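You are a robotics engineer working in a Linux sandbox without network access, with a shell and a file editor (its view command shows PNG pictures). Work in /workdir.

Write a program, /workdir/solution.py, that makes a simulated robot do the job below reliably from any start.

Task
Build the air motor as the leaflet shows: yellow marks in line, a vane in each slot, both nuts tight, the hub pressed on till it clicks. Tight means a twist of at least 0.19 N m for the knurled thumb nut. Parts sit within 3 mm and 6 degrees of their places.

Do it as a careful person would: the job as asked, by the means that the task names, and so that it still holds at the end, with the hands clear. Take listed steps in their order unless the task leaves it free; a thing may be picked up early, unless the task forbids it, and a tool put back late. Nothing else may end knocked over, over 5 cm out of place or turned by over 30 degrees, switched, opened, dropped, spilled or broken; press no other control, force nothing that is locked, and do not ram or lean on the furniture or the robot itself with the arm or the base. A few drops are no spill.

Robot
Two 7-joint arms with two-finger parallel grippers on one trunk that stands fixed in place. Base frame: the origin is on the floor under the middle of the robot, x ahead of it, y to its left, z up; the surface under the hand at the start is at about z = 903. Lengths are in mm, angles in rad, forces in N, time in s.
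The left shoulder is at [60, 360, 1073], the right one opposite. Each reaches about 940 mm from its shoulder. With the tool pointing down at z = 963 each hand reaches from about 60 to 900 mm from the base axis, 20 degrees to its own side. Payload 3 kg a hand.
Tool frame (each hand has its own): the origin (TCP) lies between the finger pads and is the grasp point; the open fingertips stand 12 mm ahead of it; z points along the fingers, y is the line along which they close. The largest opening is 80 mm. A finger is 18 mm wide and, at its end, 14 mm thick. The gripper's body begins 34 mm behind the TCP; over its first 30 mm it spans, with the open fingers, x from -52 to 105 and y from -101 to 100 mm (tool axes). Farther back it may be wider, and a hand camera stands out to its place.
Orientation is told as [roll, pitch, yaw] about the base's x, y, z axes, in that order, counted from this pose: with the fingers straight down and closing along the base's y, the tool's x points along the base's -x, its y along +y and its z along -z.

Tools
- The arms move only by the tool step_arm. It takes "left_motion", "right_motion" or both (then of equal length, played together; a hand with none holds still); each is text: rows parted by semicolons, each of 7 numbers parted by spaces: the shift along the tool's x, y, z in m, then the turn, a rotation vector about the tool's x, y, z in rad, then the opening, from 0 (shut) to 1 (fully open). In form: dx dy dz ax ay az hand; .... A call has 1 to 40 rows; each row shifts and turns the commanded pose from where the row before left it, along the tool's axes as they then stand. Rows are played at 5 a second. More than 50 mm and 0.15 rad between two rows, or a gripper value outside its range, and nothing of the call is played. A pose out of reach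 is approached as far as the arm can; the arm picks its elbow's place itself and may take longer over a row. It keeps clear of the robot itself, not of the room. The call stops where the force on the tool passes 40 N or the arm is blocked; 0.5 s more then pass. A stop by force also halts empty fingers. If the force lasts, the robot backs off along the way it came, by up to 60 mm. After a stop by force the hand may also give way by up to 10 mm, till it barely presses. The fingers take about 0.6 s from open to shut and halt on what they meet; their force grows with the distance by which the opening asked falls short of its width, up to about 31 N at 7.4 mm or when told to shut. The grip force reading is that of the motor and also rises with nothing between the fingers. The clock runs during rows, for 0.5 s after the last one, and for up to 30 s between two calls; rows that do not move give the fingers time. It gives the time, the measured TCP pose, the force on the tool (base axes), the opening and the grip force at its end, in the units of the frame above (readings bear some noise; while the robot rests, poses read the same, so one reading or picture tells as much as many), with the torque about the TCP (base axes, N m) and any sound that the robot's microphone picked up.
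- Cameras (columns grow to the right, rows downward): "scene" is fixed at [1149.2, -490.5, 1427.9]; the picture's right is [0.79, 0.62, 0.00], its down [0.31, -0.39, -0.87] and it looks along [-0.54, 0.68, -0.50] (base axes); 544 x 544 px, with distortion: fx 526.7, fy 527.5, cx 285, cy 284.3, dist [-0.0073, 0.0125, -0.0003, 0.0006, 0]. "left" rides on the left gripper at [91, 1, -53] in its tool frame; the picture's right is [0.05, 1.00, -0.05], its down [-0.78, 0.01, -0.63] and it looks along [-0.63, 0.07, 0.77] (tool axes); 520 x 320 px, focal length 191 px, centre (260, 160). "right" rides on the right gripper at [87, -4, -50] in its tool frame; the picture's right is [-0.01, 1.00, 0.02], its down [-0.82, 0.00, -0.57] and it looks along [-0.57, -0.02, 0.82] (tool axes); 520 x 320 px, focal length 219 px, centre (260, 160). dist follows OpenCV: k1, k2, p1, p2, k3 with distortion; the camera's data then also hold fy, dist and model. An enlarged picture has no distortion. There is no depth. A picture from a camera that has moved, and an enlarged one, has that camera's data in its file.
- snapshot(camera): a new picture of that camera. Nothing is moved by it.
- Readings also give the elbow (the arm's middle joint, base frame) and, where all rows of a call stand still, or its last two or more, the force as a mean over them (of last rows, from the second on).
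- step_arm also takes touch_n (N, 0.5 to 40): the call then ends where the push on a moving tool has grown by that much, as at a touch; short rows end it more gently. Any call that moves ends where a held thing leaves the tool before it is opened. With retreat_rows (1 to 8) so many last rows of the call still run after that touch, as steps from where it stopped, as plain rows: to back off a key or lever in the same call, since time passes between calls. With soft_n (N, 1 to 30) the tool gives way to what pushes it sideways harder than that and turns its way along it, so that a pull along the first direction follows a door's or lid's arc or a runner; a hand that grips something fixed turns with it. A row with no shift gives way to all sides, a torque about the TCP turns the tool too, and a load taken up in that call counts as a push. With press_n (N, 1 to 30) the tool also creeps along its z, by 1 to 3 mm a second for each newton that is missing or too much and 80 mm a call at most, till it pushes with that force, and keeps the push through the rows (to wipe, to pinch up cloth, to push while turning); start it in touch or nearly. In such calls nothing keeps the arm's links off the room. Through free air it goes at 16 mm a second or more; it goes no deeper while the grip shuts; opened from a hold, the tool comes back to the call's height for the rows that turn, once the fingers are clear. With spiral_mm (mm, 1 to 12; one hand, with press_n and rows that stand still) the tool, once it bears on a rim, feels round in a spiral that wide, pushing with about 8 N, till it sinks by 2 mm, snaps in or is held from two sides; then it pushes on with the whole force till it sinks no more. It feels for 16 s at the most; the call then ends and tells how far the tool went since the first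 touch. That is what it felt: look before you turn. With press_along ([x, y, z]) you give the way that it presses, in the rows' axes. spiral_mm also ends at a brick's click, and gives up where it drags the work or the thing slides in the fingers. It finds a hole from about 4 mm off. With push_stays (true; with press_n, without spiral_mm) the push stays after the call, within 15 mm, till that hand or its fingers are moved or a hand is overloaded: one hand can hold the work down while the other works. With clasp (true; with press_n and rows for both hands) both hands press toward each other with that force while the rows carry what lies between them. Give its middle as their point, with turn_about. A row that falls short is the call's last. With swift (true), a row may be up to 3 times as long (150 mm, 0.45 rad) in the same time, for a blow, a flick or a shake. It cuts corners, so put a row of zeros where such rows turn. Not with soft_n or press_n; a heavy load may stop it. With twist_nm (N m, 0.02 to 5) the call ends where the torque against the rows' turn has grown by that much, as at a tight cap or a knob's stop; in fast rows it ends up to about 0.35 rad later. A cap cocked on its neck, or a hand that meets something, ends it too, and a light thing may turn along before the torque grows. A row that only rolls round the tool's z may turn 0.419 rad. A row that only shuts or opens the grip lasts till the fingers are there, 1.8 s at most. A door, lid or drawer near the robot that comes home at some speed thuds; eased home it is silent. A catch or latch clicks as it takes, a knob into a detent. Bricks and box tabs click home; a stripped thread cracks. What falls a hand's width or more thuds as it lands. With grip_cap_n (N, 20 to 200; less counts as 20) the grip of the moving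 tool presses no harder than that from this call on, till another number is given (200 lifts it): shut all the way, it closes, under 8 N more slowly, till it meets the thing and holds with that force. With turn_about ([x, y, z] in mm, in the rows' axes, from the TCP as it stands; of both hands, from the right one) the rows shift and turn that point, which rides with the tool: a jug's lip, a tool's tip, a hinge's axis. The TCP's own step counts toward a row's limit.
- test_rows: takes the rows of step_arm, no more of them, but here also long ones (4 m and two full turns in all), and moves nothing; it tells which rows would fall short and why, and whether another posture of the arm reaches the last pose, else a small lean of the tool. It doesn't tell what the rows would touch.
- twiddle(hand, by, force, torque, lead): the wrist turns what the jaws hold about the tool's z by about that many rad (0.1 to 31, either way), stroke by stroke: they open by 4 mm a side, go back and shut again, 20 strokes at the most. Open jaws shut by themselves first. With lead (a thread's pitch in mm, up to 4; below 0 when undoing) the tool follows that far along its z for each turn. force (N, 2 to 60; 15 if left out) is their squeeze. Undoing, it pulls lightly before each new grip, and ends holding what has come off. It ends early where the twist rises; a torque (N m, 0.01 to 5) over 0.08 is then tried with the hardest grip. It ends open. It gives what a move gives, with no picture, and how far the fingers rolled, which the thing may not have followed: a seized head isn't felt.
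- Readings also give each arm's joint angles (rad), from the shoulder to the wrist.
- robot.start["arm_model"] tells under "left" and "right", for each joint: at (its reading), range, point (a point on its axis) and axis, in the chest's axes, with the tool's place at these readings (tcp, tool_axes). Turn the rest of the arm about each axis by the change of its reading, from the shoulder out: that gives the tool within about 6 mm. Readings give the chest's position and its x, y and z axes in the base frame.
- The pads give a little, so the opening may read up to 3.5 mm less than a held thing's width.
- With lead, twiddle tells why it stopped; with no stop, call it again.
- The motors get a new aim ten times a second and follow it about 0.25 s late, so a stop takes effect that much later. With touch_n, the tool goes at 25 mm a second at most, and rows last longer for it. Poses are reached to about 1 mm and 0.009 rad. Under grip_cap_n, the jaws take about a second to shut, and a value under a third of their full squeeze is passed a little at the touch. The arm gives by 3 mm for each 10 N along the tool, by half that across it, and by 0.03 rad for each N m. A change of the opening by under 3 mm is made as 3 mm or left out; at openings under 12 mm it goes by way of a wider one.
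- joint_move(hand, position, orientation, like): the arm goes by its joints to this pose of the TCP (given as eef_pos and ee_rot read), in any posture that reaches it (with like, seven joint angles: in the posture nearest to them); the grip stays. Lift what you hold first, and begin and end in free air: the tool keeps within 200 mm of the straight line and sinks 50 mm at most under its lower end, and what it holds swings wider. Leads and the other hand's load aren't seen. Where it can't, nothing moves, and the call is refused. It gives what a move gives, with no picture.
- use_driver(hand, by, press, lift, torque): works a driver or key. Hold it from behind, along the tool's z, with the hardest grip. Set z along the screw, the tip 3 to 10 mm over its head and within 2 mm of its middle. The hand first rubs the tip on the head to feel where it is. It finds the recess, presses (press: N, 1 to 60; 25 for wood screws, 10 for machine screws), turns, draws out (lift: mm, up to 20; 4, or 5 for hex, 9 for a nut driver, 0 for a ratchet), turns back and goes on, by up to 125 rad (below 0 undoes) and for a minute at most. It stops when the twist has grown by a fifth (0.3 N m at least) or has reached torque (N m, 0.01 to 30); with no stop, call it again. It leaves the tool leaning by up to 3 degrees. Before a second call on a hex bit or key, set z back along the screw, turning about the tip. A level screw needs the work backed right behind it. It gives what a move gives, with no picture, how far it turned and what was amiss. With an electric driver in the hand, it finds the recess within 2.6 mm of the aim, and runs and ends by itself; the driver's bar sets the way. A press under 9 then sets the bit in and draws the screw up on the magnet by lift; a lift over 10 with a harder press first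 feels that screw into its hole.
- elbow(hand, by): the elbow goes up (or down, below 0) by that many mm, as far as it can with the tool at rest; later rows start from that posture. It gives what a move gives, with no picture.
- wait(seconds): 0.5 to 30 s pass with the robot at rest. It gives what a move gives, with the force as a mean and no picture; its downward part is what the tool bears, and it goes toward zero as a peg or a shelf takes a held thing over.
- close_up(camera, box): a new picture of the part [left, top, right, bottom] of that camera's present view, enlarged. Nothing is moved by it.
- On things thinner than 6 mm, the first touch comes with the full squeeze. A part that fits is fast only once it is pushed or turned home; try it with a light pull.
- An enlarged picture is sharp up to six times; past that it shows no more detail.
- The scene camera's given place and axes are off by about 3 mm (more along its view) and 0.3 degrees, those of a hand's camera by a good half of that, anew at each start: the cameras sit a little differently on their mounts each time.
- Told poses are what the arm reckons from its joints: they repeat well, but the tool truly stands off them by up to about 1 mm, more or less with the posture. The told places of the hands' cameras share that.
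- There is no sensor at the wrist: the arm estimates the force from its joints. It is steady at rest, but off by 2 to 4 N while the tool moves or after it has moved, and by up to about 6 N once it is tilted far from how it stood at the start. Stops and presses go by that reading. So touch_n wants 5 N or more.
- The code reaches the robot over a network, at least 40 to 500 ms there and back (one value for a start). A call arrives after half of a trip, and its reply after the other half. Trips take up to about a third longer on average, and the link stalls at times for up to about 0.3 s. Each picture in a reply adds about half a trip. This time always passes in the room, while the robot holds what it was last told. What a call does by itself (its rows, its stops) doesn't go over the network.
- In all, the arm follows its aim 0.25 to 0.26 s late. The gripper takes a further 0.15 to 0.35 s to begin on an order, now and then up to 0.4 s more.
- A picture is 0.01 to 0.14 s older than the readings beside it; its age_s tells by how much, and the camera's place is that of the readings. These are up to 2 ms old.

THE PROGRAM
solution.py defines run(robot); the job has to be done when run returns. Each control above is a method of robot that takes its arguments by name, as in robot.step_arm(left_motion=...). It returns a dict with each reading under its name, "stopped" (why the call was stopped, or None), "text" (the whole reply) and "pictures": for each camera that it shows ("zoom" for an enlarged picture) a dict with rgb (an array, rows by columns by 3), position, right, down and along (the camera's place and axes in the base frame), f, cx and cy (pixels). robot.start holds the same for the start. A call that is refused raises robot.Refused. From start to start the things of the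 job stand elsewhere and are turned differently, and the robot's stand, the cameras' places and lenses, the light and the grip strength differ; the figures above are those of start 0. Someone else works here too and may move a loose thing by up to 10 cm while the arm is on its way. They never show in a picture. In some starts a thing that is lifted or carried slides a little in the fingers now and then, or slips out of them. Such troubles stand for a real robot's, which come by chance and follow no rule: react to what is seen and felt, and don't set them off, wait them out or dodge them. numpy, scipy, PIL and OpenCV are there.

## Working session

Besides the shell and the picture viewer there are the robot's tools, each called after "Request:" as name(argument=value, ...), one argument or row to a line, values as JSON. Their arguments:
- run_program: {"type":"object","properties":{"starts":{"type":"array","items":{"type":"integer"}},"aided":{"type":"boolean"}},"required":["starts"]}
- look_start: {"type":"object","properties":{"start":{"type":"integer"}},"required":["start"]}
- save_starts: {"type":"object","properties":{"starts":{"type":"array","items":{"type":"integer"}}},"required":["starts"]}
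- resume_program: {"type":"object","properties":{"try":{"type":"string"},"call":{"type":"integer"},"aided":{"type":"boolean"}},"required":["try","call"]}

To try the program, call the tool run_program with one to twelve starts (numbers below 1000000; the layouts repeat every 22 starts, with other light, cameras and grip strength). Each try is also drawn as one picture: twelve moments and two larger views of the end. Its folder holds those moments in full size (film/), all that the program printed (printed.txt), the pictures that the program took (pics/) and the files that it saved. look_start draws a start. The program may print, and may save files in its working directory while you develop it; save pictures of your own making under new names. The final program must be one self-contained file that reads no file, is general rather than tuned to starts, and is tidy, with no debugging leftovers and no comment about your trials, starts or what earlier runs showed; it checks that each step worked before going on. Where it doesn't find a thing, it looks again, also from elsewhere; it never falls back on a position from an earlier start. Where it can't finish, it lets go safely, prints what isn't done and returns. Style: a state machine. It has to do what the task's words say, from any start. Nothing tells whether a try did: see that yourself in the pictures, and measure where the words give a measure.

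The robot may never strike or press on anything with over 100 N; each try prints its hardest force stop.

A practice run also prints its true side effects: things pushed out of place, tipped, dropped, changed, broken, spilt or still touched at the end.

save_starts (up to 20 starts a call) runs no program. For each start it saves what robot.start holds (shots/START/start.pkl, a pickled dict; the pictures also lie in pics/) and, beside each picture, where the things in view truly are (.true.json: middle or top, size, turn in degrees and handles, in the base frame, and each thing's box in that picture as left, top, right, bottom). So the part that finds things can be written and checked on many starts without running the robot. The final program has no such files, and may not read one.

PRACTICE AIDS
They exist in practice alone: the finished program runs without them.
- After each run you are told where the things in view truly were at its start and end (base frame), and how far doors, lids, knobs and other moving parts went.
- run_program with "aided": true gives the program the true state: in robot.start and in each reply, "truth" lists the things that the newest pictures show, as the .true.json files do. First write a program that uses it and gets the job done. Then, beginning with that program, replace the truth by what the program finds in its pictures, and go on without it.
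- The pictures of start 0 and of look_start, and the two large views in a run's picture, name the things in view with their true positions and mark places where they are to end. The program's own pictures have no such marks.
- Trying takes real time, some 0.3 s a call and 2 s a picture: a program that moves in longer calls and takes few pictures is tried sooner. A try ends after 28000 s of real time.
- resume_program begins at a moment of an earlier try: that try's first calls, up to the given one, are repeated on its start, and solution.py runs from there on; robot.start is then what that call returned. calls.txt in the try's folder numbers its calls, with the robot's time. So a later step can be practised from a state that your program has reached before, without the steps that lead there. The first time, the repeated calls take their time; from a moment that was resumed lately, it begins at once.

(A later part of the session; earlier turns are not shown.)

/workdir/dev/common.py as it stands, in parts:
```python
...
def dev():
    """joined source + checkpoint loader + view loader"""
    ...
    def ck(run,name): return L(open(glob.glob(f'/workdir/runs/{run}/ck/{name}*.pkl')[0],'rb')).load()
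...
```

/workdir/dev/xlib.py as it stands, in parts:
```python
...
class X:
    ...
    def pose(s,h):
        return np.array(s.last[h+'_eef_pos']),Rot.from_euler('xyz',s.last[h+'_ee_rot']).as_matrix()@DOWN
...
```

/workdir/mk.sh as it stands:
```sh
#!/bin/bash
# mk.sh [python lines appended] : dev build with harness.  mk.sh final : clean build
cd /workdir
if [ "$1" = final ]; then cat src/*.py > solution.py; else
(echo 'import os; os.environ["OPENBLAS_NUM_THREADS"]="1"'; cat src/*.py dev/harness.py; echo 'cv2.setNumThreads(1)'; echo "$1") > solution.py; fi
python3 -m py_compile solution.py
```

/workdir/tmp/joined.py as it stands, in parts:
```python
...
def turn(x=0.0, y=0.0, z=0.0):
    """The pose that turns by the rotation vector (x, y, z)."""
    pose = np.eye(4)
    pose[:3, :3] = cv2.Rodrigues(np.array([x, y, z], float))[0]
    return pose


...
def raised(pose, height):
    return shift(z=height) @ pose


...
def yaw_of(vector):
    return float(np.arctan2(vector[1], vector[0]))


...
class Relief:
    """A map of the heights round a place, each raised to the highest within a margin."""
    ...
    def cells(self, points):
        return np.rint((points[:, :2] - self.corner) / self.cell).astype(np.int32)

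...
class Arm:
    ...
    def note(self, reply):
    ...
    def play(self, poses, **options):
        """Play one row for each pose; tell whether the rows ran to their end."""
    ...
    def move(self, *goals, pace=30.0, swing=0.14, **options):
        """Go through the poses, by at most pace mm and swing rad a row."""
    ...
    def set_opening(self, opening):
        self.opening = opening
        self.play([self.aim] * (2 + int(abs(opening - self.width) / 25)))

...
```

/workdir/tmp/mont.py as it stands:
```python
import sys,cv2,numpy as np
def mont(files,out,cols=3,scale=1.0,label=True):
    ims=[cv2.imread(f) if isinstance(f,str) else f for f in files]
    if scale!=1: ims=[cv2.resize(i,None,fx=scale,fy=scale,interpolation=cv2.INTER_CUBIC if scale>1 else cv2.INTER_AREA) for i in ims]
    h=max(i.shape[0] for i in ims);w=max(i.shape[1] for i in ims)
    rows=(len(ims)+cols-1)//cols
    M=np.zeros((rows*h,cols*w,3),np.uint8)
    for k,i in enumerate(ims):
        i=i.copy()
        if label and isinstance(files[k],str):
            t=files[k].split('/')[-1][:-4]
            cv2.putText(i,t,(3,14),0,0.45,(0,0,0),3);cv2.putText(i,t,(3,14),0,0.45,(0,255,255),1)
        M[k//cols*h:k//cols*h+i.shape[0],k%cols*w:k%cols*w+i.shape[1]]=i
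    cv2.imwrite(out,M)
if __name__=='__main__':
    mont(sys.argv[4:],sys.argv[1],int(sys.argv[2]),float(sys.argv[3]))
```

View /workdir/runs/020_start2209/film.png

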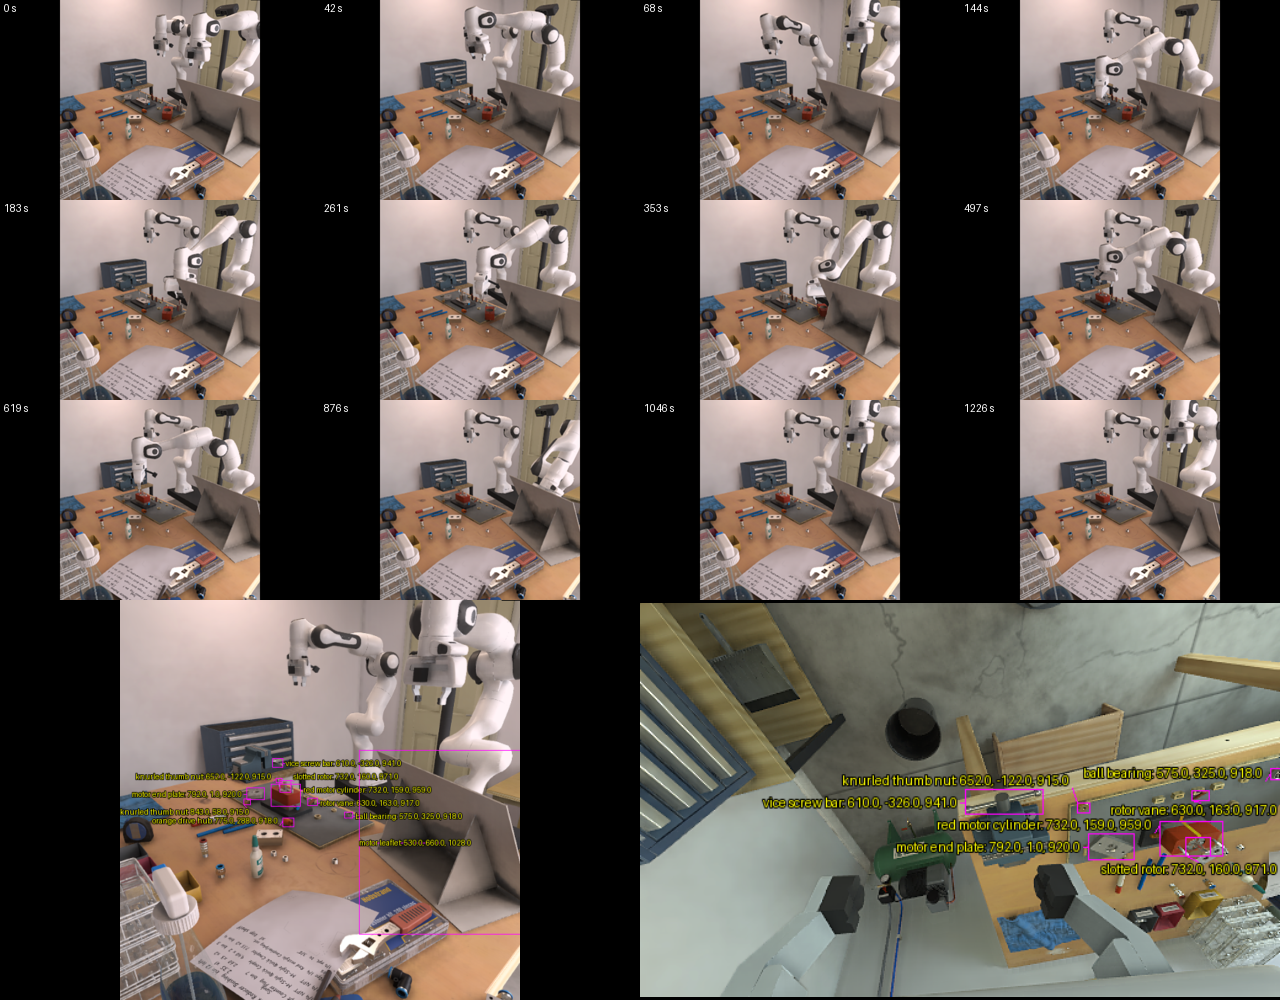

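```bash
cd /workdir && cat > dev/cmap.py <<'EOF'
from common import *
globals().update(dev())
def cmap(b,marks=()):
    r=Relief(b,b.base.pose[:3,3],760,12.0); h=r.heights-b.table_top
    im=cv2.applyColorMap((np.sqrt(h.clip(0,300)/300)*255).astype('u1'),cv2.COLORMAP_TURBO)
    for m in marks: cv2.circle(im,tuple(int(v) for v in r.cells(np.array([m],float))[0]),4,(255,255,255),1)
    return np.ascontiguousarray(im.transpose(1,0,2)[::-1,::-1][110:-110])
if __name__=='__main__':
    ims=[]
    for a in sys.argv[1:]:
        run,name=a.split(':'); ims.append(cmap(ck(run,name).bench,[(432,605,0),(561,658,0)]))
    mont(ims,'/workdir/tmp/m.png',2,1.3)
EOF
ls runs/020_start2209/ck | sort -n | sed -n 4,5p; ls runs/020_start2201/ck | sort -n | sed -n 4,5p; python3 dev/cmap.py 020_start2209:58_insp 020_start2209:374_insp 020_start2201:58_insp 020_start2210:58_insp
```

```text
58_inspect.pkl
62_grasp.pkl
59_inspect.pkl
63_grasp.pklTraceback (most recent call last):
  File "/workdir/dev/cmap.py", line 11, in <module>
    run,name=a.split(':'); ims.append(cmap(ck(run,name).bench,[(432,605,0),(561,658,0)]))
                                           ~~^^^^^^^^^^
  File "/workdir/dev/common.py", line 36, in ck
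    def ck(run,name): return L(open(glob.glob(f'/workdir/runs/{run}/ck/{name}*.pkl')[0],'rb')).load()
                                    ~~~~~~~~~~~~~~~~~~~~~~~~~~~~~~~~~~~~~~~~~~~~~~~~^^^
IndexError: list index out of range
```

View /workdir/tmp/m.png

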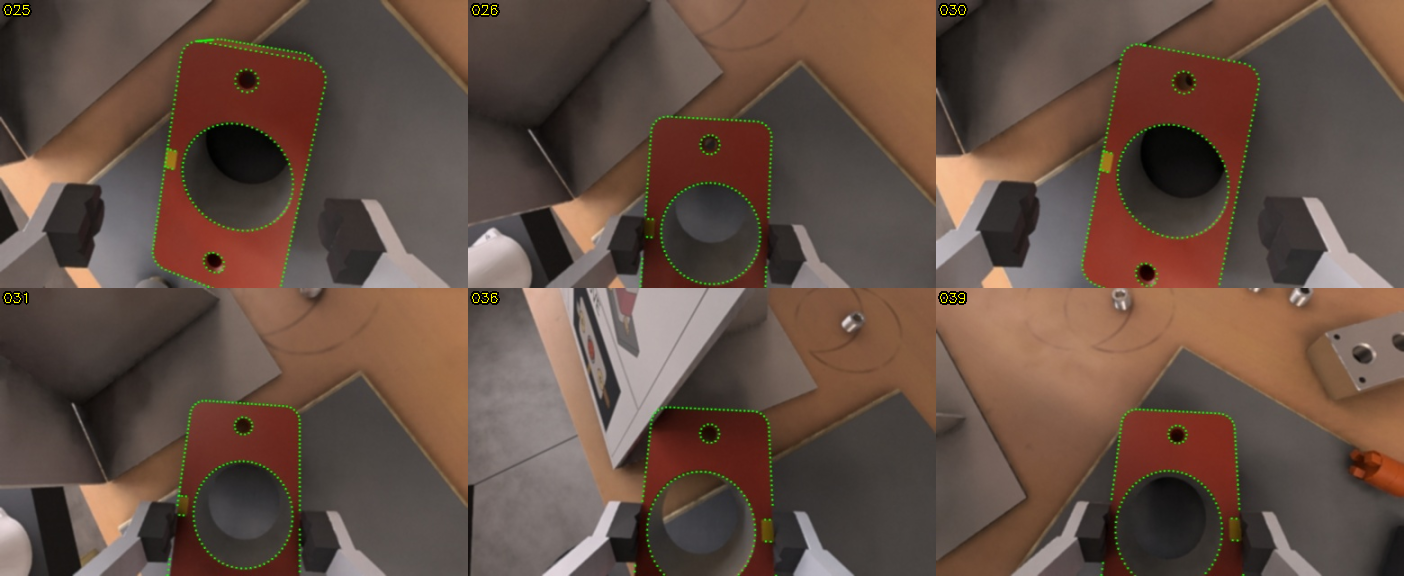

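```bash
cd /workdir && python3 dev/cmap.py 020_start2209:58_insp 020_start2209:374_insp 020_start2201:59_insp 020_start2210:58_insp
```

```text
(no output)
```

View /workdir/tmp/m.png

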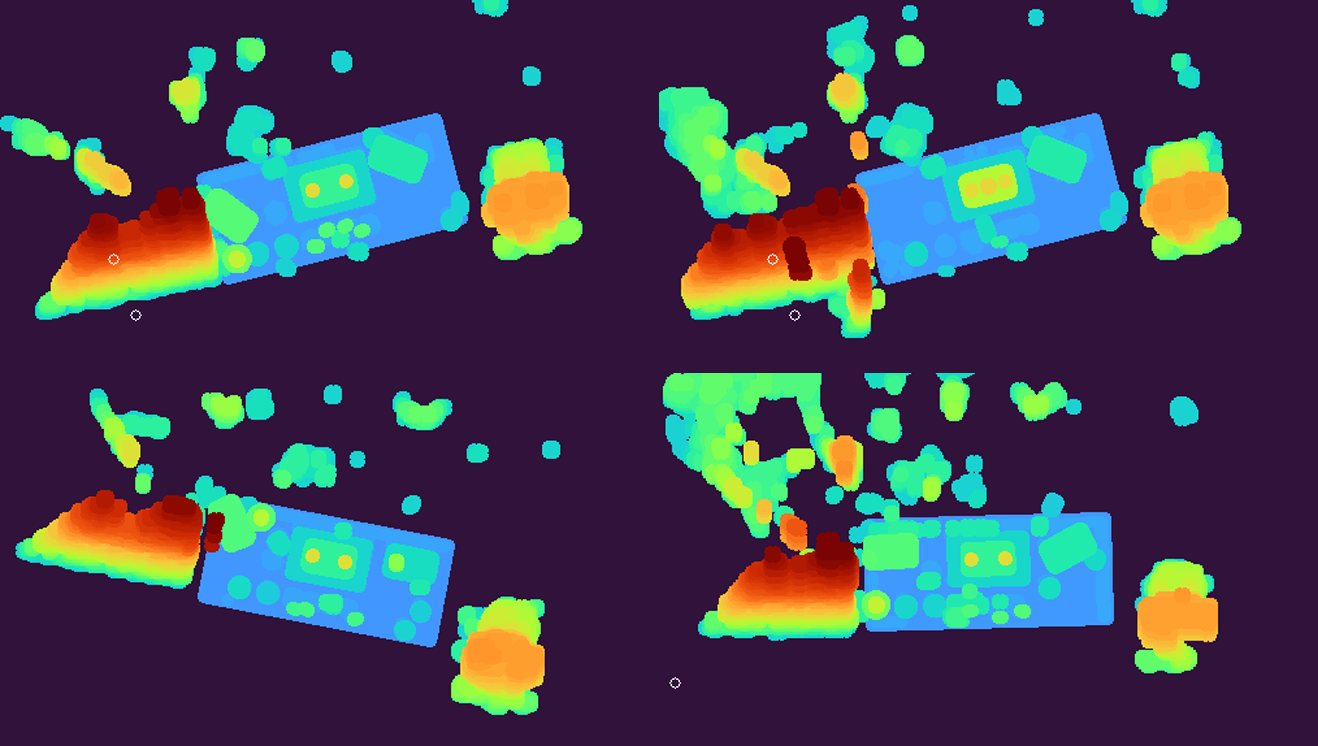

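```bash
cd /workdir && sed -n '440,451p;543,567p;584,606p' runs/020_start2206/log.txt | cut -c1-420 | sed -E 's/ T\[[^]]*\]//'; sed -n '458,497p' runs/020_start2206/log.txt | grep found
```

```text
== insert (nut 1) call 307 cpu 161
  fit112 sight_motor ['plate'] sup 0.88 d[1.27 0.21 0.07] r[ 0. -0. -0.] at[ 733.36 -225.14  981.16] tilt 0.0
  #309 708s step r 3r  p[ 740.9 -187.4 1026. ] F[ 0.6  0.  -0.5] w21.6 q[-0.06  1.44  0.93] 
  #310 710s step r 10r {'touch_n': 8.0} p[ 740.6 -188.  1005.9] F[2.8 0.2 1. ] w21.6 q[-0.06  1.47  0.93] stopped in row 9 (right hand): touch
  #311 712s step r 4r {'touch_n': 8.0} p[ 740.6 -188.  1005.9] F[2.8 0.3 0.8] w21.6 q[-0.06  1.47  0.93] stopped in row 4 (right hand): touch
  left insert 4.7
== tighten (nut 1) call 311 cpu 161
  #312 776s twid r 1r {'hand': 'right', 'by': 31, 'lead': 1.0, 'torque': 0.3} p[ 740.  -188.1 1003.7] F[0.3 0.  0.3] w34.7 q[-0.19  1.48  1.77] fingers rolled: 16.581 / strokes: 6
  #313 838s twid r 1r {'hand': 'right', 'by': 31, 'lead': 1.0, 'torque': 0.3} p[ 740.1 -188.1 1001.8] F[ 0.3  0.5 -0.4] w34.7 q[-0.19  1.49  1.78] fingers rolled: 15.708 / strokes: 6
  #314 911s twid r 1r {'hand': 'right', 'by': 31, 'lead': 1.0, 'torque': 0.3} p[ 740.2 -186.7 1002. ] F[ 1.1 -0.3 -0.2] w34.4 q[-0.19  1.49  1.77] fingers rolled: 15.708 / strokes: 6
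  #315 949s twid r 1r {'hand': 'right', 'by': 31, 'lead': 1.0, 'torque': 0.3} p[ 739.8 -188.  1001.5] F[ 0.4 -0.5  0.4] w34.2 q[0.05 1.5  0.29] fingers rolled: 4.66 / strokes: 4 / stopped: the twist at the wrist rose to the torque asked for
  #316 952s step r 8r  p[ 739.7 -187.8 1046.3] F[ 0.4 -0.1 -1.2] w34.2 q[0.05 1.44 0.28] 
== insert (nut 2) call 375 cpu 356
  fit136 sight_motor ['plate'] sup 0.93 d[1.21 0.18 0.21] r[ 0.   -0.   -0.03] at[ 733.31 -225.16  981.31] tilt 0.0
  #377 1247s step r 3r  p[ 725.9 -263.5 1026.9] F[0.6 0.8 0.2] w21.0 q[-0.07  1.85 -0.41] 
  #378 1250s step r 10r {'touch_n': 8.0} p[ 725.1 -263.6 1013.7] F[-0.7 -0.7 -1.1] w21.0 q[-0.07  1.87 -0.41] stopped in row 9 (right hand): touch
  #379 1252s step r 8r {'touch_n': 8.0} p[ 724.6 -263.6 1007.3] F[-2.  -1.  -0.8] w21.0 q[-0.07  1.88 -0.42] stopped in row 7 (right hand): touch
  #380 1254s step r 4r {'touch_n': 8.0} p[ 724.7 -263.6 1007.3] F[-2.1 -1.1  0.6] w21.0 q[-0.07  1.88 -0.42] stopped in row 4 (right hand): touch
  left insert 5.1
== tighten (nut 2) call 380 cpu 357
  #381 1318s twid r 1r {'hand': 'right', 'by': 31, 'lead': 1.0, 'torque': 0.3} p[ 724.3 -263.8 1006.1] F[1.7 0.1 1.3] w34.2 q[-0.24  1.87  1.81] fingers rolled: 17.977 / strokes: 7
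  #382 1381s twid r 1r {'hand': 'right', 'by': 31, 'lead': 1.0, 'torque': 0.3} p[ 723.4 -264.5 1010.1] F[-0.1 -0.1  1. ] w55.7 q[-0.21  1.86  1.83] fingers rolled: 9.442 / strokes: 6
  #383 1422s twid r 1r {'hand': 'right', 'by': 31, 'lead': 1.0, 'torque': 0.3} p[ 721.7 -267.3 1016.8] F[-0.2  0.1  0.6] w0.0 q[ 0.06  1.87 -0.03] fingers rolled: 4.974 / strokes: 3 / stopped: the grip shut on nothing
  #384 1424s step r 8r  p[ 721.7 -267.2 1061.6] F[0.1 1.1 0. ] w0.0 q[ 0.06  1.81 -0.02] 
== check (nut 2) call 384 cpu 358
  #385 1442s step r 9r  p[ 779.2 -317.  1092.6] F[ 0.5  1.  -0.2] w79.5 q[0.   1.2  0.05] 
  #387 1460s step r 8r  p[ 715.7 -218.2 1092.8] F[ 0.6 -0.2 -0.2] w79.5 q[0.04 1.5  0.23] 
  fit137 sight_motor ['plate'] sup 0.92 d[ 1.64 -0.05  0.42] r[-0.    0.    0.11] at[ 733.73 -225.4   981.52] tilt 0.0
  fit138 check ['nut'] sup 0.46 d[-0.16  0.11  0.33] r[-0.47 -0.4  -0.12] at[ 726.34 -263.16  994.68] tilt 0.6
CHECK nut 2 sup 0.46 paint 0.97 [-0.21  0.17 -0.67] tilt 0.6
== tighten (nut 2) call 388 cpu 388
  #389 1478s step r 8r  p[ 724.9 -263.5 1037.1] F[0.8 0.  1.6] w31.9 q[ 0.09  1.6  -0.34] 
  #390 1482s step r 14r {'touch_n': 8.0} p[ 724.9 -262.9 1002.8] F[1.5 1.1 1.3] w31.9 q[ 0.08  1.65 -0.34] 
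  left tighten 0.3
  #391 1543s twid r 1r {'hand': 'right', 'by': 31, 'lead': 1.0, 'torque': 0.3} p[ 725.3 -263.4 1003.2] F[-0.2  0.5  0.5] w34.2 q[-0.22  1.64  1.82] fingers rolled: 14.835 / strokes: 6
  #392 1595s twid r 1r {'hand': 'right', 'by': 31, 'lead': 1.0, 'torque': 0.3} p[ 725.3 -263.1 1002.6] F[ 0.4 -0.2 -0.8] w34.2 q[ 0.06  1.65 -0.03] fingers rolled: 7.453 / strokes: 5 / stopped: the twist at the wrist rose to the torque asked for
  #393 1597s step r 8r  p[ 725.3 -263.3 1047.7] F[0.8 0.  0. ] w34.2 q[ 0.07  1.59 -0.03] 
== grasp (hub) call 401 cpu 686
  #402 1703s step r 33r  p[ 621.9 -309.4  959.4] F[ 0.7 -0.4 -0.1] w33.6 q[ 0.25  1.92 -3.13] 
  fit142 grasp ['hub'] sup 0.83 d[-0.91 -0.48  0.18] r[-0.07  0.03 -0.16] at[ 618.28 -309.23  916.15] tilt 89.7
  #404 1707s step r 14r {'touch_n': 8.0} p[ 621.4 -310.3  925.7] F[1.6 2.2 4.5] w33.9 q[ 0.25  1.95 -3.13] 
  left grasp 1.4
  #405 1708s step r 3r  p[ 621.6 -309.9  925.2] F[1.7 2.7 4.8] w20.2 q[ 0.25  1.94 -3.13] 
  #406 1710s step r 7r  p[ 620.7 -310.   958.9] F[0.6 0.  0.4] w20.2 q[ 0.26  1.92 -3.13] 
  fit143 measure_held ['hub'] sup 0.78 d[ 1.26 -0.3  -0.9 ] r[ 0.35 -0.14 -0.67] at[ 617.17 -309.22  949.59] tilt 89.9
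  fit144 measure_held ['hub'] sup 0.78 d[ 0.13 -0.06  0.84] r[ 3.98  0.05 -0.58] at[ 618.15 -309.23  949.89] tilt 89.7
  fit145 measure_held ['hub'] sup 0.79 d[ 0.53 -0.3   0.01] r[ 0.32 -0.04 -0.63] at[ 617.71 -309.23  949.76] tilt 89.8
== carry (hub) call 407 cpu 690
Setback in CARRY: as the part is held, it cannot be brought to its place
== recover (hub) call 407 cpu 711
  #408 1734s step r 6r  p[ 620.4 -310.1  995.1] F[0.6 0.3 1.4] w20.2 q[ 0.26  1.88 -3.13] 
== carry (hub) call 408 cpu 712
Setback in CARRY: as the part is held, it cannot be brought to its place
== recover (hub) call 408 cpu 737
  #409 1762s step r 6r  p[ 620.4 -309.8 1030. ] F[ 1.2  0.  -1.3] w20.2 q[ 0.26  1.84 -3.13] 
  #410 1768s step r 6r  p[ 621.4 -309.   994.5] F[1.4 0.2 1.2] w20.2 q[ 0.26  1.88 -3.12] 
  #411 1775s step r 29r {'touch_n': 8.0} p[ 621.9 -309.5  925.5] F[0.5 0.7 3.2] w20.2 q[ 0.26  1.94 -3.12] 
  left lay_down 1.3
  #412 1776s step r 2r  p[ 622.1 -310.2  924.3] F[ 1.3 -2.1  0.6] w27.7 q[ 0.26  1.94 -3.12] 
  #413 1779s step r 8r  p[ 621.7 -309.8  969. ] F[0.1 0.5 1.5] w28.0 q[ 0.27  1.91 -3.12] 
  found nut 1s 0.48 [730. -92. 911.] t178
  found nut 1s 0.22 [ 852. -526.  907.] t54
  found nut 1s 0.26 [ 846. -551.  900.] t3
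  found nut 1s 0.38 [ 615. -269.  913.] t56
  found nut 1s 0.26 [ 840. -524.  904.] t46
  found nut 1s 0.28 [ 853. -532.  905.] t52
  found nut 1s 0.22 [ 855. -539.  899.] t9
  found nut 1s 0.92 [ 801. -442.  905.] t90
```

```bash
cd /workdir && ls runs/020_start2206/ck | sort -n | tail -3; grep -n "^31[01] " runs/020_start2206/calls.txt; cat > tmp/x_nut.py <<'EOF'
RESUME=('020_start2206','272_grasp')
def experiment(job):
    arm=job.arms[1]; arm.note(ROBOT.start); arm.aim=arm.pose; arm.opening=0
    print('range',arm.chain.low,arm.chain.high)
    def truth():
        r=ROBOT.snapshot(camera='right')
        for t in r['truth']['things'] if isinstance(r['truth'],dict) else r['truth']:
            if 'nut' in t['name'] and t['centre'][2]>960: print('   TRUTH',{k:v for k,v in t.items() if k not in('name','size','box')})
    truth()
    home=arm.aim; q0=arm.joints[6]; sunk=0
    lo,hi=-2.6-q0,1.5-q0
    def at(a,z): return raised(home,-z)@turn(z=a)
    a=0
    for k in range(12):
        arm.opening=27.5
        arm.play([arm.aim]+[at(x,sunk) for x in np.linspace(a,lo,int(abs(a-lo)/0.41)+2)[1:]]+[at(lo,sunk)]) if k==0 else arm.play([arm.aim]+[arm.aim@turn(z=-x) for x in np.linspace(0,hi-lo,12)[1:]]+[at(lo,sunk)])
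        arm.opening=0
        arm.play([arm.aim])
        ok=arm.play([arm.aim@turn(z=x) for x in np.linspace(0,hi-lo,12)[1:]],twist_nm=0.2)
        truth(); sunk+=(hi-lo)/6.283
        if not ok and k>4: break
        if not ok:
            arm.set_opening(27.5); arm.move(at(hi,sunk-0.6)); sunk-=0.6
    arm.set_opening(27.5); truth()
    arm.move(at(0-q0,sunk)); arm.play([arm.aim]*3); arm.set_opening(0)
    for k in range(16):
        arm.play([arm.aim@turn(z=0.03),arm.aim@turn(z=0.06),arm.aim@turn(z=0.06),arm.aim@turn(z=0.06)]); truth()
    arm.set_opening(27.5); truth()
EOF
./mk.sh "$(cat tmp/x_nut.py)"
```

```text
259_insert.pkl
264_check.pkl
268_inspect.pkl
310:310 710.5 s step_arm
311:311 712.1 s step_arm
```

```bash
cd /workdir && sed -i 's/272_grasp/268_inspect/' tmp/x_nut.py && ./mk.sh "$(cat tmp/x_nut.py)" && tail -28 solution.py | head -5; ls runs | tail -3
```

```text
RESUME=('020_start2206','268_inspect')
def experiment(job):
    arm=job.arms[1]; arm.note(ROBOT.start); arm.aim=arm.pose; arm.opening=0
    print('range',arm.chain.low,arm.chain.high)
    def truth():
020_start2206
020_start2209
020_start2210
```

Request:
resume_program(
  try="020_start2206",
  call=311,
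  aided=true,
)

```text
start 2206: the program ran to its end; ended at 835 s after 80 calls; force stops 0; side effects: the hand isn't clear of wv bearing1; picture: runs/021_start2206/film.png
truly, at the start (base frame, mm): ball bearing middle [652.0, -82.0, 916.0], turned -101.0 degrees; ball bearing middle [665.0, -16.0, 916.0], turned -101.0 degrees; slotted rotor middle [787.0, -75.0, 944.0], turned 147.0 degrees; red motor cylinder middle [744.0, 10.0, 925.0], turned 155.0 degrees; rotor vane middle [628.0, -124.0, 924.0], turned 94.0 degrees; rotor vane middle [615.0, -182.0, 924.0], turned 66.0 degrees; rotor vane middle [627.0, -249.0, 924.0], turned 77.0 degrees; rotor vane middle [601.0, -275.0, 924.0], turned 86.0 degrees; motor end plate middle [720.0, -414.0, 919.0], turned -101.0 degrees; knurled thumb nut middle [800.0, -442.0, 905.0], turned 71.0 degrees; knurled thumb nut middle [819.0, -174.0, 913.0], turned 99.0 degrees; orange drive hub middle [618.0, -307.0, 916.0], turned 0.0 degrees; motor leaflet middle [786.0, 303.0, 1027.0], turned -106.0 degrees; vice jaw middle [488.0, -626.0, 963.0], slid to 0.0 (shut 0.0, open 80.0); vice screw bar middle [414.0, -612.0, 940.0], turned to 0.0 degrees (shut 0.0, open 200.0); motor kit board middle [704.0, -220.0, 905.0], turned -101.0 degrees
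truly, at the end (base frame, mm): ball bearing middle [733.0, -225.0, 932.0], turned -102.0 degrees; ball bearing middle [733.0, -225.0, 983.0], turned -151.0 degrees; slotted rotor middle [733.0, -225.0, 967.0], turned -99.0 degrees; red motor cylinder middle [733.0, -225.0, 956.0], turned -101.0 degrees; rotor vane middle [731.0, -241.0, 955.0], turned -97.0 degrees; rotor vane middle [749.0, -228.0, 955.0], turned -9.0 degrees; rotor vane middle [720.0, -223.0, 955.0], turned 173.0 degrees; rotor vane middle [736.0, -211.0, 955.0], turned 83.0 degrees; motor end plate middle [733.0, -225.0, 981.0], turned -101.0 degrees; knurled thumb nut middle [800.0, -442.0, 905.0], turned 71.0 degrees; knurled thumb nut middle [740.0, -188.0, 995.0], turned 93.0 degrees; orange drive hub middle [619.0, -309.0, 916.0], turned -90.0 degrees; air motor base middle [733.0, -225.0, 953.0], turned -101.0 degrees; motor kit board middle [704.0, -220.0, 905.0], turned -101.0 degrees; short air tube middle [927.0, -249.0, 900.0], turned 73.0 degrees; pipe plug middle [908.0, -49.0, 899.0], turned -77.0 degrees
truly, parts that move: vice jaw slides from 0 (shut) to 80 (open) mm: 0 at the start, 0 to 0 on the way, 0 at the end; vice screw bar turns from 0 (shut) to 200 (open) degrees: 0 at the start, 0 to 0 on the way, 0 at the end
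todo 4 calls 348 cpu 2 MB 103
```

```bash
cd /workdir; cut -c1-250 runs/021_start2206/log.txt | sed -E "s/'//g; s/step r //"
```

```text
range [-2.74 -1.61 -2.74  0.62 -2.66 -0.43 -3.3 ] [2.74 1.61 2.74 2.92 2.66 2.97 1.73]
   TRUTH {centre: [740.0, -188.0, 1000.0], yaw: 79.0, tilt: 0, foot_top_z: [992.0, 1008.0]}
  #270 716s 11r  p[ 741.3 -187.8 1005.7] F[0.2 0.2 0.3] T[-0.17  0.27  0.08] w27.4 q[ 0.5   1.46 -2.43] 
  #271 717s 1r  p[ 741.1 -188.2 1005.8] F[-1.1 -1.2  0.4] T[-0.28  0.26 -0.01] w21.3 q[ 0.49  1.46 -2.42] 
  #272 719s 11r {twist_nm: 0.2} p[ 740.  -188.6 1005.7] F[ 0.7 -0.5  0.2] T[ 0.03 -0.09  0.05] w21.3 q[ 0.28  1.48 -1.13] stopped in row 5 (right hand): the torque grew by the amount asked; the commanded pose is now the measured one
   TRUTH {centre: [740.0, -187.0, 1000.0], yaw: 3.0, tilt: 0, foot_top_z: [992.0, 1007.0]}
  #274 721s 2r  p[ 740.  -188.6 1005.7] F[0.8 0.  0.2] T[ 0.04 -0.08  0.01] w27.2 q[ 0.28  1.48 -1.13] 
  #275 725s 20r  p[ 740.8 -188.6 1006.2] F[ 0.6  0.3 -0.9] T[ 0.02  0.04 -0.04] w27.2 q[-0.14  1.46  1.48] 
  #276 729s 13r  p[ 740.6 -188.8 1005.7] F[ 0.1 -0.7  0.4] T[ 0.12 -0.08 -0.14] w27.2 q[ 0.49  1.46 -2.42] 
  #277 730s 1r  p[ 740.9 -187.8 1005.7] F[1.2 1.  1. ] T[ 0.06 -0.1  -0.11] w21.3 q[ 0.49  1.46 -2.42] 
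  #278 731s 11r {twist_nm: 0.2} p[ 740.4 -188.3 1005.5] F[ 0.   1.2 -0.2] T[-0.11  0.06  0.2 ] w21.3 q[ 0.34  1.48 -1.51] stopped in row 4 (right hand): the torque grew by the amount asked; the commanded pose is now the measured one
   TRUTH {centre: [740.0, -187.0, 1000.0], yaw: -53.0, tilt: 0, foot_top_z: [992.0, 1007.0]}
  #280 733s 2r  p[ 740.4 -188.3 1005.5] F[ 0.4  1.3 -0.4] T[-0.09  0.07  0.2 ] w27.4 q[ 0.34  1.48 -1.51] 
  #281 738s 23r  p[ 740.9 -188.3 1006.2] F[ 0.1  0.1 -0.7] T[-0.12  0.04  0.05] w27.4 q[-0.14  1.47  1.47] 
  #282 742s 13r  p[ 740.7 -188.1 1005.8] F[ 0.4 -0.7 -0.3] T[-0.05  0.13  0.07] w27.4 q[ 0.5   1.46 -2.43] 
  #283 743s 1r  p[ 740.8 -187.8 1005.8] F[1.  0.1 0.1] T[-0.03  0.11  0.1 ] w21.6 q[ 0.49  1.46 -2.42] 
  #284 746s 11r {twist_nm: 0.2} p[ 740.  -187.1 1005.2] F[-2.3  2.4  0.8] T[ 0.08 -0.14  0.15] w21.3 q[-0.14  1.48  1.47] 
   TRUTH {centre: [740.0, -187.0, 999.0], yaw: 71.0, tilt: 0, foot_top_z: [991.0, 1007.0]}
  #286 750s 13r  p[ 740.4 -188.  1004.6] F[ 0.6  0.7 -0.2] T[-0.01  0.2   0.08] w27.4 q[ 0.49  1.46 -2.43] 
  #287 751s 1r  p[ 740.4 -187.8 1004.9] F[0.6 1.1 0. ] T[-0.03  0.2   0.09] w21.6 q[ 0.49  1.46 -2.42] 
  #288 754s 11r {twist_nm: 0.2} p[ 740.1 -187.5 1004.2] F[-2.7  2.8  0. ] T[ 0.03 -0.24 -0.04] w21.6 q[-0.15  1.48  1.48] 
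   TRUTH {centre: [740.0, -188.0, 998.0], yaw: -165.0, tilt: 0, foot_top_z: [991.0, 1006.0]}
  #290 759s 13r  p[ 740.4 -188.2 1004.1] F[0.9 0.3 0.3] T[0.14 0.09 0.15] w27.4 q[ 0.49  1.46 -2.43] 
  #291 760s 1r  p[ 740.4 -187.8 1004.2] F[1.5 1.  0.7] T[0.08 0.15 0.1 ] w21.6 q[ 0.49  1.46 -2.42] 
  #292 763s 11r {twist_nm: 0.2} p[ 740.2 -187.5 1003.6] F[-3.5  2.  -0.3] T[ 0.07 -0.29  0.12] w21.6 q[-0.15  1.48  1.47] 
   TRUTH {centre: [740.0, -188.0, 998.0], yaw: -39.0, tilt: 0, foot_top_z: [990.0, 1005.0]}
  #294 767s 13r  p[ 740.4 -188.4 1003.5] F[ 1.6 -0.4  0.4] T[-0.09  0.37  0.01] w27.4 q[ 0.49  1.46 -2.43] 
  #295 768s 1r  p[ 740.5 -188.  1003.6] F[1.9 1.3 0.3] T[-0.09  0.31 -0.02] w21.3 q[ 0.49  1.46 -2.42] 
  #296 771s 11r {twist_nm: 0.2} p[ 740.1 -187.3 1003.2] F[-3.3  2.4  0.3] T[ 0.14 -0.32  0.02] w21.0 q[-0.15  1.48  1.47] 
   TRUTH {centre: [740.0, -188.0, 997.0], yaw: 90.0, tilt: 0, foot_top_z: [989.0, 1005.0]}
  #298 775s 13r  p[ 740.  -187.8 1003.4] F[ 0.1  0.  -0.5] T[-0.12  0.04 -0.01] w27.2 q[ 0.49  1.46 -2.42] 
  #299 776s 1r  p[ 740.2 -187.6 1003.4] F[ 1.1  1.1 -0.6] T[-0.14  0.04  0.  ] w21.3 q[ 0.49  1.46 -2.42] 
  #300 781s 11r {twist_nm: 0.2} p[ 740.2 -187.8 1002.6] F[ 0.5 -0.4 -0.3] T[ 0.2   0.25 -0.15] w21.0 q[-0.15  1.48  1.47] 
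   TRUTH {centre: [740.0, -188.0, 996.0], yaw: -147.0, tilt: 0, foot_top_z: [989.0, 1004.0]}
  #302 785s 13r  p[ 740.6 -188.  1003.1] F[ 0.3  1.1 -0.2] T[-0.25 -0.05  0.01] w27.2 q[ 0.49  1.47 -2.42] 
  #303 786s 1r  p[ 740.8 -188.  1003. ] F[1.5 2.8 0.1] T[-0.33 -0.02  0.05] w21.3 q[ 0.49  1.47 -2.42] 
  #304 789s 11r {twist_nm: 0.2} p[ 740.3 -187.5 1002.9] F[-2.4  1.2  0.2] T[0.18 0.14 0.06] w21.3 q[-0.15  1.48  1.48] 
   TRUTH {centre: [740.0, -188.0, 996.0], yaw: -26.0, tilt: 0, foot_top_z: [988.0, 1003.0]}
  #306 794s 13r  p[ 740.6 -188.3 1001.7] F[0.7 0.1 0.2] T[0.02 0.2  0.01] w27.2 q[ 0.49  1.46 -2.42] 
  #307 795s 1r  p[ 740.7 -188.  1001.6] F[1.5 1.1 0.1] T[0.04 0.21 0.  ] w21.3 q[ 0.49  1.46 -2.42] 
  #308 798s 11r {twist_nm: 0.2} p[ 740.2 -187.9 1001.2] F[0.5 0.  0. ] T[-0.27  0.14  0.03] w21.3 q[-0.02  1.47  0.63] stopped in row 10 (right hand): the torque grew by the amount asked; the commanded pose is now the measured one
   TRUTH {centre: [740.0, -188.0, 995.0], yaw: 147.0, tilt: 0, foot_top_z: [988.0, 1003.0]}
  #310 800s 2r  p[ 740.2 -187.9 1001.2] F[ 0.3  0.2 -0.3] T[-0.09 -0.02  0.02] w27.2 q[-0.01  1.48  0.63] 
   TRUTH {centre: [740.0, -188.0, 995.0], yaw: 147.0, tilt: 0, foot_top_z: [988.0, 1003.0]}
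  #312 802s 5r  p[ 740.5 -188.3 1000.9] F[ 0.7 -0.6 -0.6] T[ 0.06  0.12 -0.17] w27.2 q[0.08 1.48 0.04] 
  #313 803s 3r  p[ 740.5 -188.2 1000.8] F[ 0.8 -0.6 -0.7] T[ 0.05  0.14 -0.17] w27.2 q[0.08 1.48 0.05] 
  #314 805s 3r  p[ 740.4 -187.8 1000.8] F[ 0.7  0.9 -0.6] T[ 0.08  0.14 -0.2 ] w21.3 q[0.08 1.48 0.05] 
  #315 806s 4r  p[ 740.4 -187.8 1000.8] F[ 1.   1.  -0.3] T[-0.03  0.13 -0.13] w21.3 q[0.07 1.48 0.1 ] 
   TRUTH {centre: [740.0, -188.0, 995.0], yaw: 144.0, tilt: 0, foot_top_z: [988.0, 1003.0]}
  #317 808s 4r  p[ 740.4 -187.8 1000.8] F[ 0.9  0.2 -0.4] T[-0.05  0.04 -0.1 ] w21.3 q[0.07 1.49 0.15] 
   TRUTH {centre: [740.0, -188.0, 995.0], yaw: 141.0, tilt: 0, foot_top_z: [988.0, 1003.0]}
  #319 810s 4r  p[ 740.4 -187.8 1000.8] F[-0.2  0.1 -0.6] T[-0.1   0.03  0.  ] w21.3 q[0.05 1.48 0.21] 
   TRUTH {centre: [740.0, -188.0, 995.0], yaw: 137.0, tilt: 0, foot_top_z: [988.0, 1003.0]}
  #321 812s 4r  p[ 740.4 -187.8 1000.8] F[ 0.   0.6 -0.8] T[-0.13  0.    0.06] w21.3 q[0.04 1.48 0.28] 
   TRUTH {centre: [740.0, -188.0, 995.0], yaw: 134.0, tilt: 0, foot_top_z: [988.0, 1003.0]}
  #323 813s 4r  p[ 740.4 -187.8 1000.8] F[ 0.5  0.  -0.8] T[ 0.04 -0.01  0.01] w21.3 q[0.03 1.48 0.34] 
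   TRUTH {centre: [740.0, -188.0, 995.0], yaw: 130.0, tilt: 0, foot_top_z: [988.0, 1003.0]}
  #325 815s 4r  p[ 740.4 -187.8 1000.7] F[ 1.  -0.5 -0.1] T[-0.03  0.1  -0.02] w21.0 q[0.02 1.48 0.39] 
   TRUTH {centre: [740.0, -188.0, 995.0], yaw: 127.0, tilt: 0, foot_top_z: [988.0, 1003.0]}
  #327 817s 4r  p[ 740.4 -187.8 1000.7] F[-0.1  0.5  0.4] T[-0.13  0.06 -0.03] w21.0 q[0.02 1.49 0.45] 
   TRUTH {centre: [740.0, -188.0, 995.0], yaw: 123.0, tilt: 0, foot_top_z: [988.0, 1003.0]}
  #329 819s 4r  p[ 740.4 -187.8 1000.7] F[ 0.4 -0.2  0.4] T[-0.09  0.14  0.  ] w21.0 q[0.01 1.49 0.5 ] 
   TRUTH {centre: [740.0, -188.0, 995.0], yaw: 120.0, tilt: 0, foot_top_z: [988.0, 1003.0]}
  #331 820s 4r  p[ 740.4 -187.8 1000.7] F[ 1.  -0.7 -0.1] T[-0.14  0.15 -0.02] w21.0 q[-0.    1.49  0.56] 
   TRUTH {centre: [740.0, -188.0, 995.0], yaw: 117.0, tilt: 0, foot_top_z: [988.0, 1003.0]}
  #333 822s 4r  p[ 740.3 -187.8 1000.7] F[ 1.  -0.7 -0.7] T[-0.15  0.26 -0.03] w21.0 q[-0.01  1.49  0.62] 
   TRUTH {centre: [740.0, -188.0, 995.0], yaw: 113.0, tilt: 0, foot_top_z: [987.0, 1003.0]}
  #335 824s 4r  p[ 740.4 -187.8 1000.7] F[ 0.4 -0.8 -0.3] T[-0.08  0.16 -0.15] w21.0 q[-0.02  1.48  0.68] 
   TRUTH {centre: [740.0, -188.0, 995.0], yaw: 109.0, tilt: 0, foot_top_z: [987.0, 1003.0]}
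  #337 826s 4r  p[ 740.4 -187.9 1000.7] F[ 1.   0.  -0.1] T[-0.14  0.11 -0.05] w21.0 q[-0.03  1.49  0.73] 
   TRUTH {centre: [740.0, -188.0, 995.0], yaw: 106.0, tilt: 0, foot_top_z: [987.0, 1003.0]}
  #339 828s 4r  p[ 740.4 -187.9 1000.7] F[ 0.6 -0.2  0.1] T[-0.08 -0.02 -0.08] w21.0 q[-0.04  1.49  0.79] 
   TRUTH {centre: [740.0, -188.0, 995.0], yaw: 103.0, tilt: 0, foot_top_z: [987.0, 1003.0]}
  #341 829s 4r  p[ 740.3 -187.9 1000.7] F[0.9 0.6 0.3] T[-0.03 -0.01 -0.12] w21.0 q[-0.05  1.49  0.85] 
   TRUTH {centre: [740.0, -188.0, 995.0], yaw: 99.0, tilt: 0, foot_top_z: [987.0, 1003.0]}
  #343 831s 4r  p[ 740.4 -187.9 1000.7] F[-0.1 -0.5 -0.2] T[ 0.02 -0.13 -0.2 ] w21.0 q[-0.06  1.49  0.9 ] 
   TRUTH {centre: [740.0, -188.0, 995.0], yaw: 96.0, tilt: 0, foot_top_z: [987.0, 1003.0]}
  #345 833s 4r  p[ 740.3 -187.9 1000.7] F[-0.4 -0.9  0.1] T[-0.01 -0.24 -0.12] w21.0 q[-0.07  1.49  0.96] 
   TRUTH {centre: [740.0, -188.0, 995.0], yaw: 93.0, tilt: 0, foot_top_z: [987.0, 1003.0]}
  #347 835s 2r  p[ 740.3 -187.9 1000.7] F[-0.2 -1.   0.1] T[ 0.   -0.2  -0.14] w27.2 q[-0.07  1.49  0.96] 
   TRUTH {centre: [740.0, -188.0, 995.0], yaw: 93.0, tilt: 0, foot_top_z: [987.0, 1003.0]}
```

```bash
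cd /workdir && cat > tmp/x_nut.py <<'EOF'
RESUME=('020_start2206','268_inspect')
def experiment(job):
    arm=job.arms[1]; arm.note(ROBOT.start); arm.aim=arm.pose; arm.opening=0
    def truth():
        r=ROBOT.snapshot(camera='right')
        for t in r['truth']['things'] if isinstance(r['truth'],dict) else r['truth']:
            if 'nut' in t['name'] and t['centre'][2]>960: print('TRUTH',t['yaw'],t['foot_top_z'],'hand',round(np.degrees(yaw_of(arm.pose[:3,0]))),'Tz',arm.reply['right_ft_torque'][2],'g',arm.reply['right_grip_force'],[l for l in arm.reply['text'].splitlines() if 'heard' in l],(arm.reply['stopped'] or '')[:20])
    home=arm.aim; q0=arm.joints[6]; sunk=0
    lo,hi=-2.6-q0,1.8-q0
    def at(a,z): return raised(home,-z)@turn(z=a)
    a=0
    def back():
        arm.opening=27.5
        arm.play([arm.aim]+[arm.aim@turn(z=x) for x in np.linspace(0,lo-a,12)[1:]]+[at(lo,sunk)])
        arm.opening=0
    for k in range(7):
        back()
        arm.play([arm.aim]+[arm.aim@turn(z=x) for x in np.linspace(0,hi-lo,12)[1:]]); a=hi
        sunk+=(hi-lo)/6.283
    truth()
    for k in range(2):
        back(); arm.play([arm.aim])
        for i in range(15):
            arm.play([arm.aim@turn(z=x*(hi-lo)/15) for x in (0.33,0.66,1,1)]); truth()
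    arm.set_opening(27.5); truth()
EOF
./mk.sh "$(cat tmp/x_nut.py)"
```

```text
(no output)
```

Request:
resume_program(
  try="020_start2206",
  call=311,
  aided=true,
)

```text
start 2206: the program ran to its end; ended at 829 s after 81 calls; force stops 0; side effects: the hand isn't clear of wv bearing1; picture: runs/022_start2206/film.png
truly, at the start (base frame, mm): ball bearing middle [652.0, -82.0, 916.0], turned -101.0 degrees; ball bearing middle [665.0, -16.0, 916.0], turned -101.0 degrees; slotted rotor middle [787.0, -75.0, 944.0], turned 147.0 degrees; red motor cylinder middle [744.0, 10.0, 925.0], turned 155.0 degrees; rotor vane middle [628.0, -124.0, 924.0], turned 94.0 degrees; rotor vane middle [615.0, -182.0, 924.0], turned 66.0 degrees; rotor vane middle [627.0, -249.0, 924.0], turned 77.0 degrees; rotor vane middle [601.0, -275.0, 924.0], turned 86.0 degrees; motor end plate middle [720.0, -414.0, 919.0], turned -101.0 degrees; knurled thumb nut middle [800.0, -442.0, 905.0], turned 71.0 degrees; knurled thumb nut middle [819.0, -174.0, 913.0], turned 99.0 degrees; orange drive hub middle [618.0, -307.0, 916.0], turned 0.0 degrees; motor leaflet middle [786.0, 303.0, 1027.0], turned -106.0 degrees; vice jaw middle [488.0, -626.0, 963.0], slid to 0.0 (shut 0.0, open 80.0); vice screw bar middle [414.0, -612.0, 940.0], turned to 0.0 degrees (shut 0.0, open 200.0); motor kit board middle [704.0, -220.0, 905.0], turned -101.0 degrees
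truly, at the end (base frame, mm): ball bearing middle [734.0, -225.0, 983.0], turned -152.0 degrees; slotted rotor middle [734.0, -225.0, 967.0], turned -100.0 degrees; red motor cylinder middle [733.0, -225.0, 956.0], turned -101.0 degrees; motor end plate middle [733.0, -225.0, 981.0], turned -101.0 degrees; knurled thumb nut middle [800.0, -442.0, 905.0], turned 71.0 degrees; knurled thumb nut middle [741.0, -187.0, 995.0], turned 2.0 degrees; orange drive hub middle [619.0, -309.0, 916.0], turned -90.0 degrees; air motor base middle [733.0, -225.0, 953.0], turned -101.0 degrees; motor kit board middle [705.0, -220.0, 905.0], turned -101.0 degrees; short air tube middle [927.0, -249.0, 900.0], turned 73.0 degrees; pipe plug middle [908.0, -49.0, 899.0], turned -77.0 degrees; long air tube middle [960.0, -291.0, 900.0], turned 78.0 degrees; open-ended two-port block middle [986.0, -175.0, 907.0], turned -136.0 degrees; pipe plug middle [955.0, -18.0, 899.0], turned -87.0 degrees; pipe plug middle [893.0, 51.0, 899.0], turned -104.0 degrees; marker pen middle [913.0, -454.0, 902.0], turned 24.0 degrees
truly, parts that move: vice jaw slides from 0 (shut) to 80 (open) mm: 0 at the start, 0 to 0 on the way, 0 at the end; vice screw bar turns from 0 (shut) to 200 (open) degrees: 0 at the start, 0 to 0 on the way, 0 at the end
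todo 4 calls 349 cpu 1 MB 103
```

```bash
cd /workdir; grep -E "TRUTH|Error|Refus" runs/022_start2206/log.txt | cut -c6-100; head -5 runs/022_start2206/log.txt | cut -c1-150
```

```text
 118.0 [987.0, 1003.0] hand 89 Tz 0.05 g 35.2 [] 
 101.0 [987.0, 1003.0] hand -36 Tz -0.16 g 35.1 [] 
 84.0 [987.0, 1003.0] hand -52 Tz -0.09 g 34.8 [] 
 67.0 [987.0, 1003.0] hand -69 Tz -0.07 g 34.7 [] 
 50.0 [987.0, 1003.0] hand -86 Tz -0.06 g 35.2 [] 
 33.0 [987.0, 1003.0] hand -103 Tz -0.06 g 35.0 [] 
 17.0 [987.0, 1003.0] hand -119 Tz 0.13 g 34.9 [] 
 8.0 [987.0, 1003.0] hand -136 Tz 0.35 g 35.0 [] 
 8.0 [987.0, 1003.0] hand -153 Tz 0.01 g 34.8 [] 
 8.0 [987.0, 1003.0] hand -170 Tz 0.09 g 35.1 [] 
 7.0 [987.0, 1003.0] hand 173 Tz 0.12 g 35.3 [] 
 7.0 [987.0, 1003.0] hand 157 Tz -0.02 g 34.8 [] 
 7.0 [987.0, 1003.0] hand 140 Tz 0.13 g 34.9 [] 
 6.0 [987.0, 1003.0] hand 123 Tz 0.15 g 34.3 [] 
 6.0 [987.0, 1003.0] hand 107 Tz 0.28 g 35.1 [] 
 6.0 [987.0, 1003.0] hand 90 Tz -0.12 g 35.2 [] 
 6.0 [987.0, 1003.0] hand -36 Tz -0.19 g 34.7 [] 
 5.0 [987.0, 1003.0] hand -52 Tz 0.15 g 36.0 [] 
 5.0 [987.0, 1003.0] hand -69 Tz 0.17 g 35.0 [] 
 5.0 [987.0, 1003.0] hand -86 Tz 0.16 g 35.4 [] 
 5.0 [987.0, 1003.0] hand -102 Tz 0.19 g 35.1 [] 
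 4.0 [987.0, 1003.0] hand -119 Tz 0.13 g 34.7 [] 
 4.0 [987.0, 1003.0] hand -136 Tz 0.31 g 35.5 [] 
 4.0 [987.0, 1003.0] hand -153 Tz -0.03 g 35.4 [] 
 4.0 [987.0, 1003.0] hand -170 Tz 0.14 g 35.3 [] 
 3.0 [987.0, 1003.0] hand 173 Tz -0.17 g 35.0 [] 
 3.0 [987.0, 1003.0] hand 157 Tz 0.03 g 34.6 [] 
 3.0 [987.0, 1003.0] hand 140 Tz -0.03 g 34.8 [] 
 3.0 [987.0, 1003.0] hand 123 Tz 0.14 g 34.8 [] 
 3.0 [987.0, 1003.0] hand 106 Tz 0.25 g 35.0 [] 
 2.0 [987.0, 1003.0] hand 90 Tz 0.15 g 35.1 [] 
 2.0 [987.0, 1003.0] hand 89 Tz -0.02 g 0.0 [] 
  #269 716s step r 13r  p[ 741.1 -187.6 1005.8] F[0.5 0.3 0.2] T[-0.19  0.33  0.15] w27.4 q[ 0.5   1.46 -2.42] 
  #270 719s step r 12r  p[ 740.2 -187.4 1005. ] F[-5.9 -0.9 -0.1] T[ 0.12 -0.21 -0.22] w21.3 q[-0.19  1.47  1.77] 
  #271 723s step r 13r  p[ 740.6 -187.6 1004.7] F[ 1.6 -0.7 -0.7] T[ 0.15  0.24 -0.06] w27.2 q[ 0.49  1.46 -2.42] 
  #272 726s step r 12r  p[ 740.2 -187.6 1004.1] F[-3.  -2.7 -0.8] T[ 0.17  0.08 -0.05] w21.6 q[-0.19  1.48  1.76] 
  #273 731s step r 13r  p[ 740.8 -187.8 1004.6] F[ 0.5 -0.5 -0.9] T[ 0.07  0.1  -0.03] w27.7 q[ 0.49  1.46 -2.42] 
```

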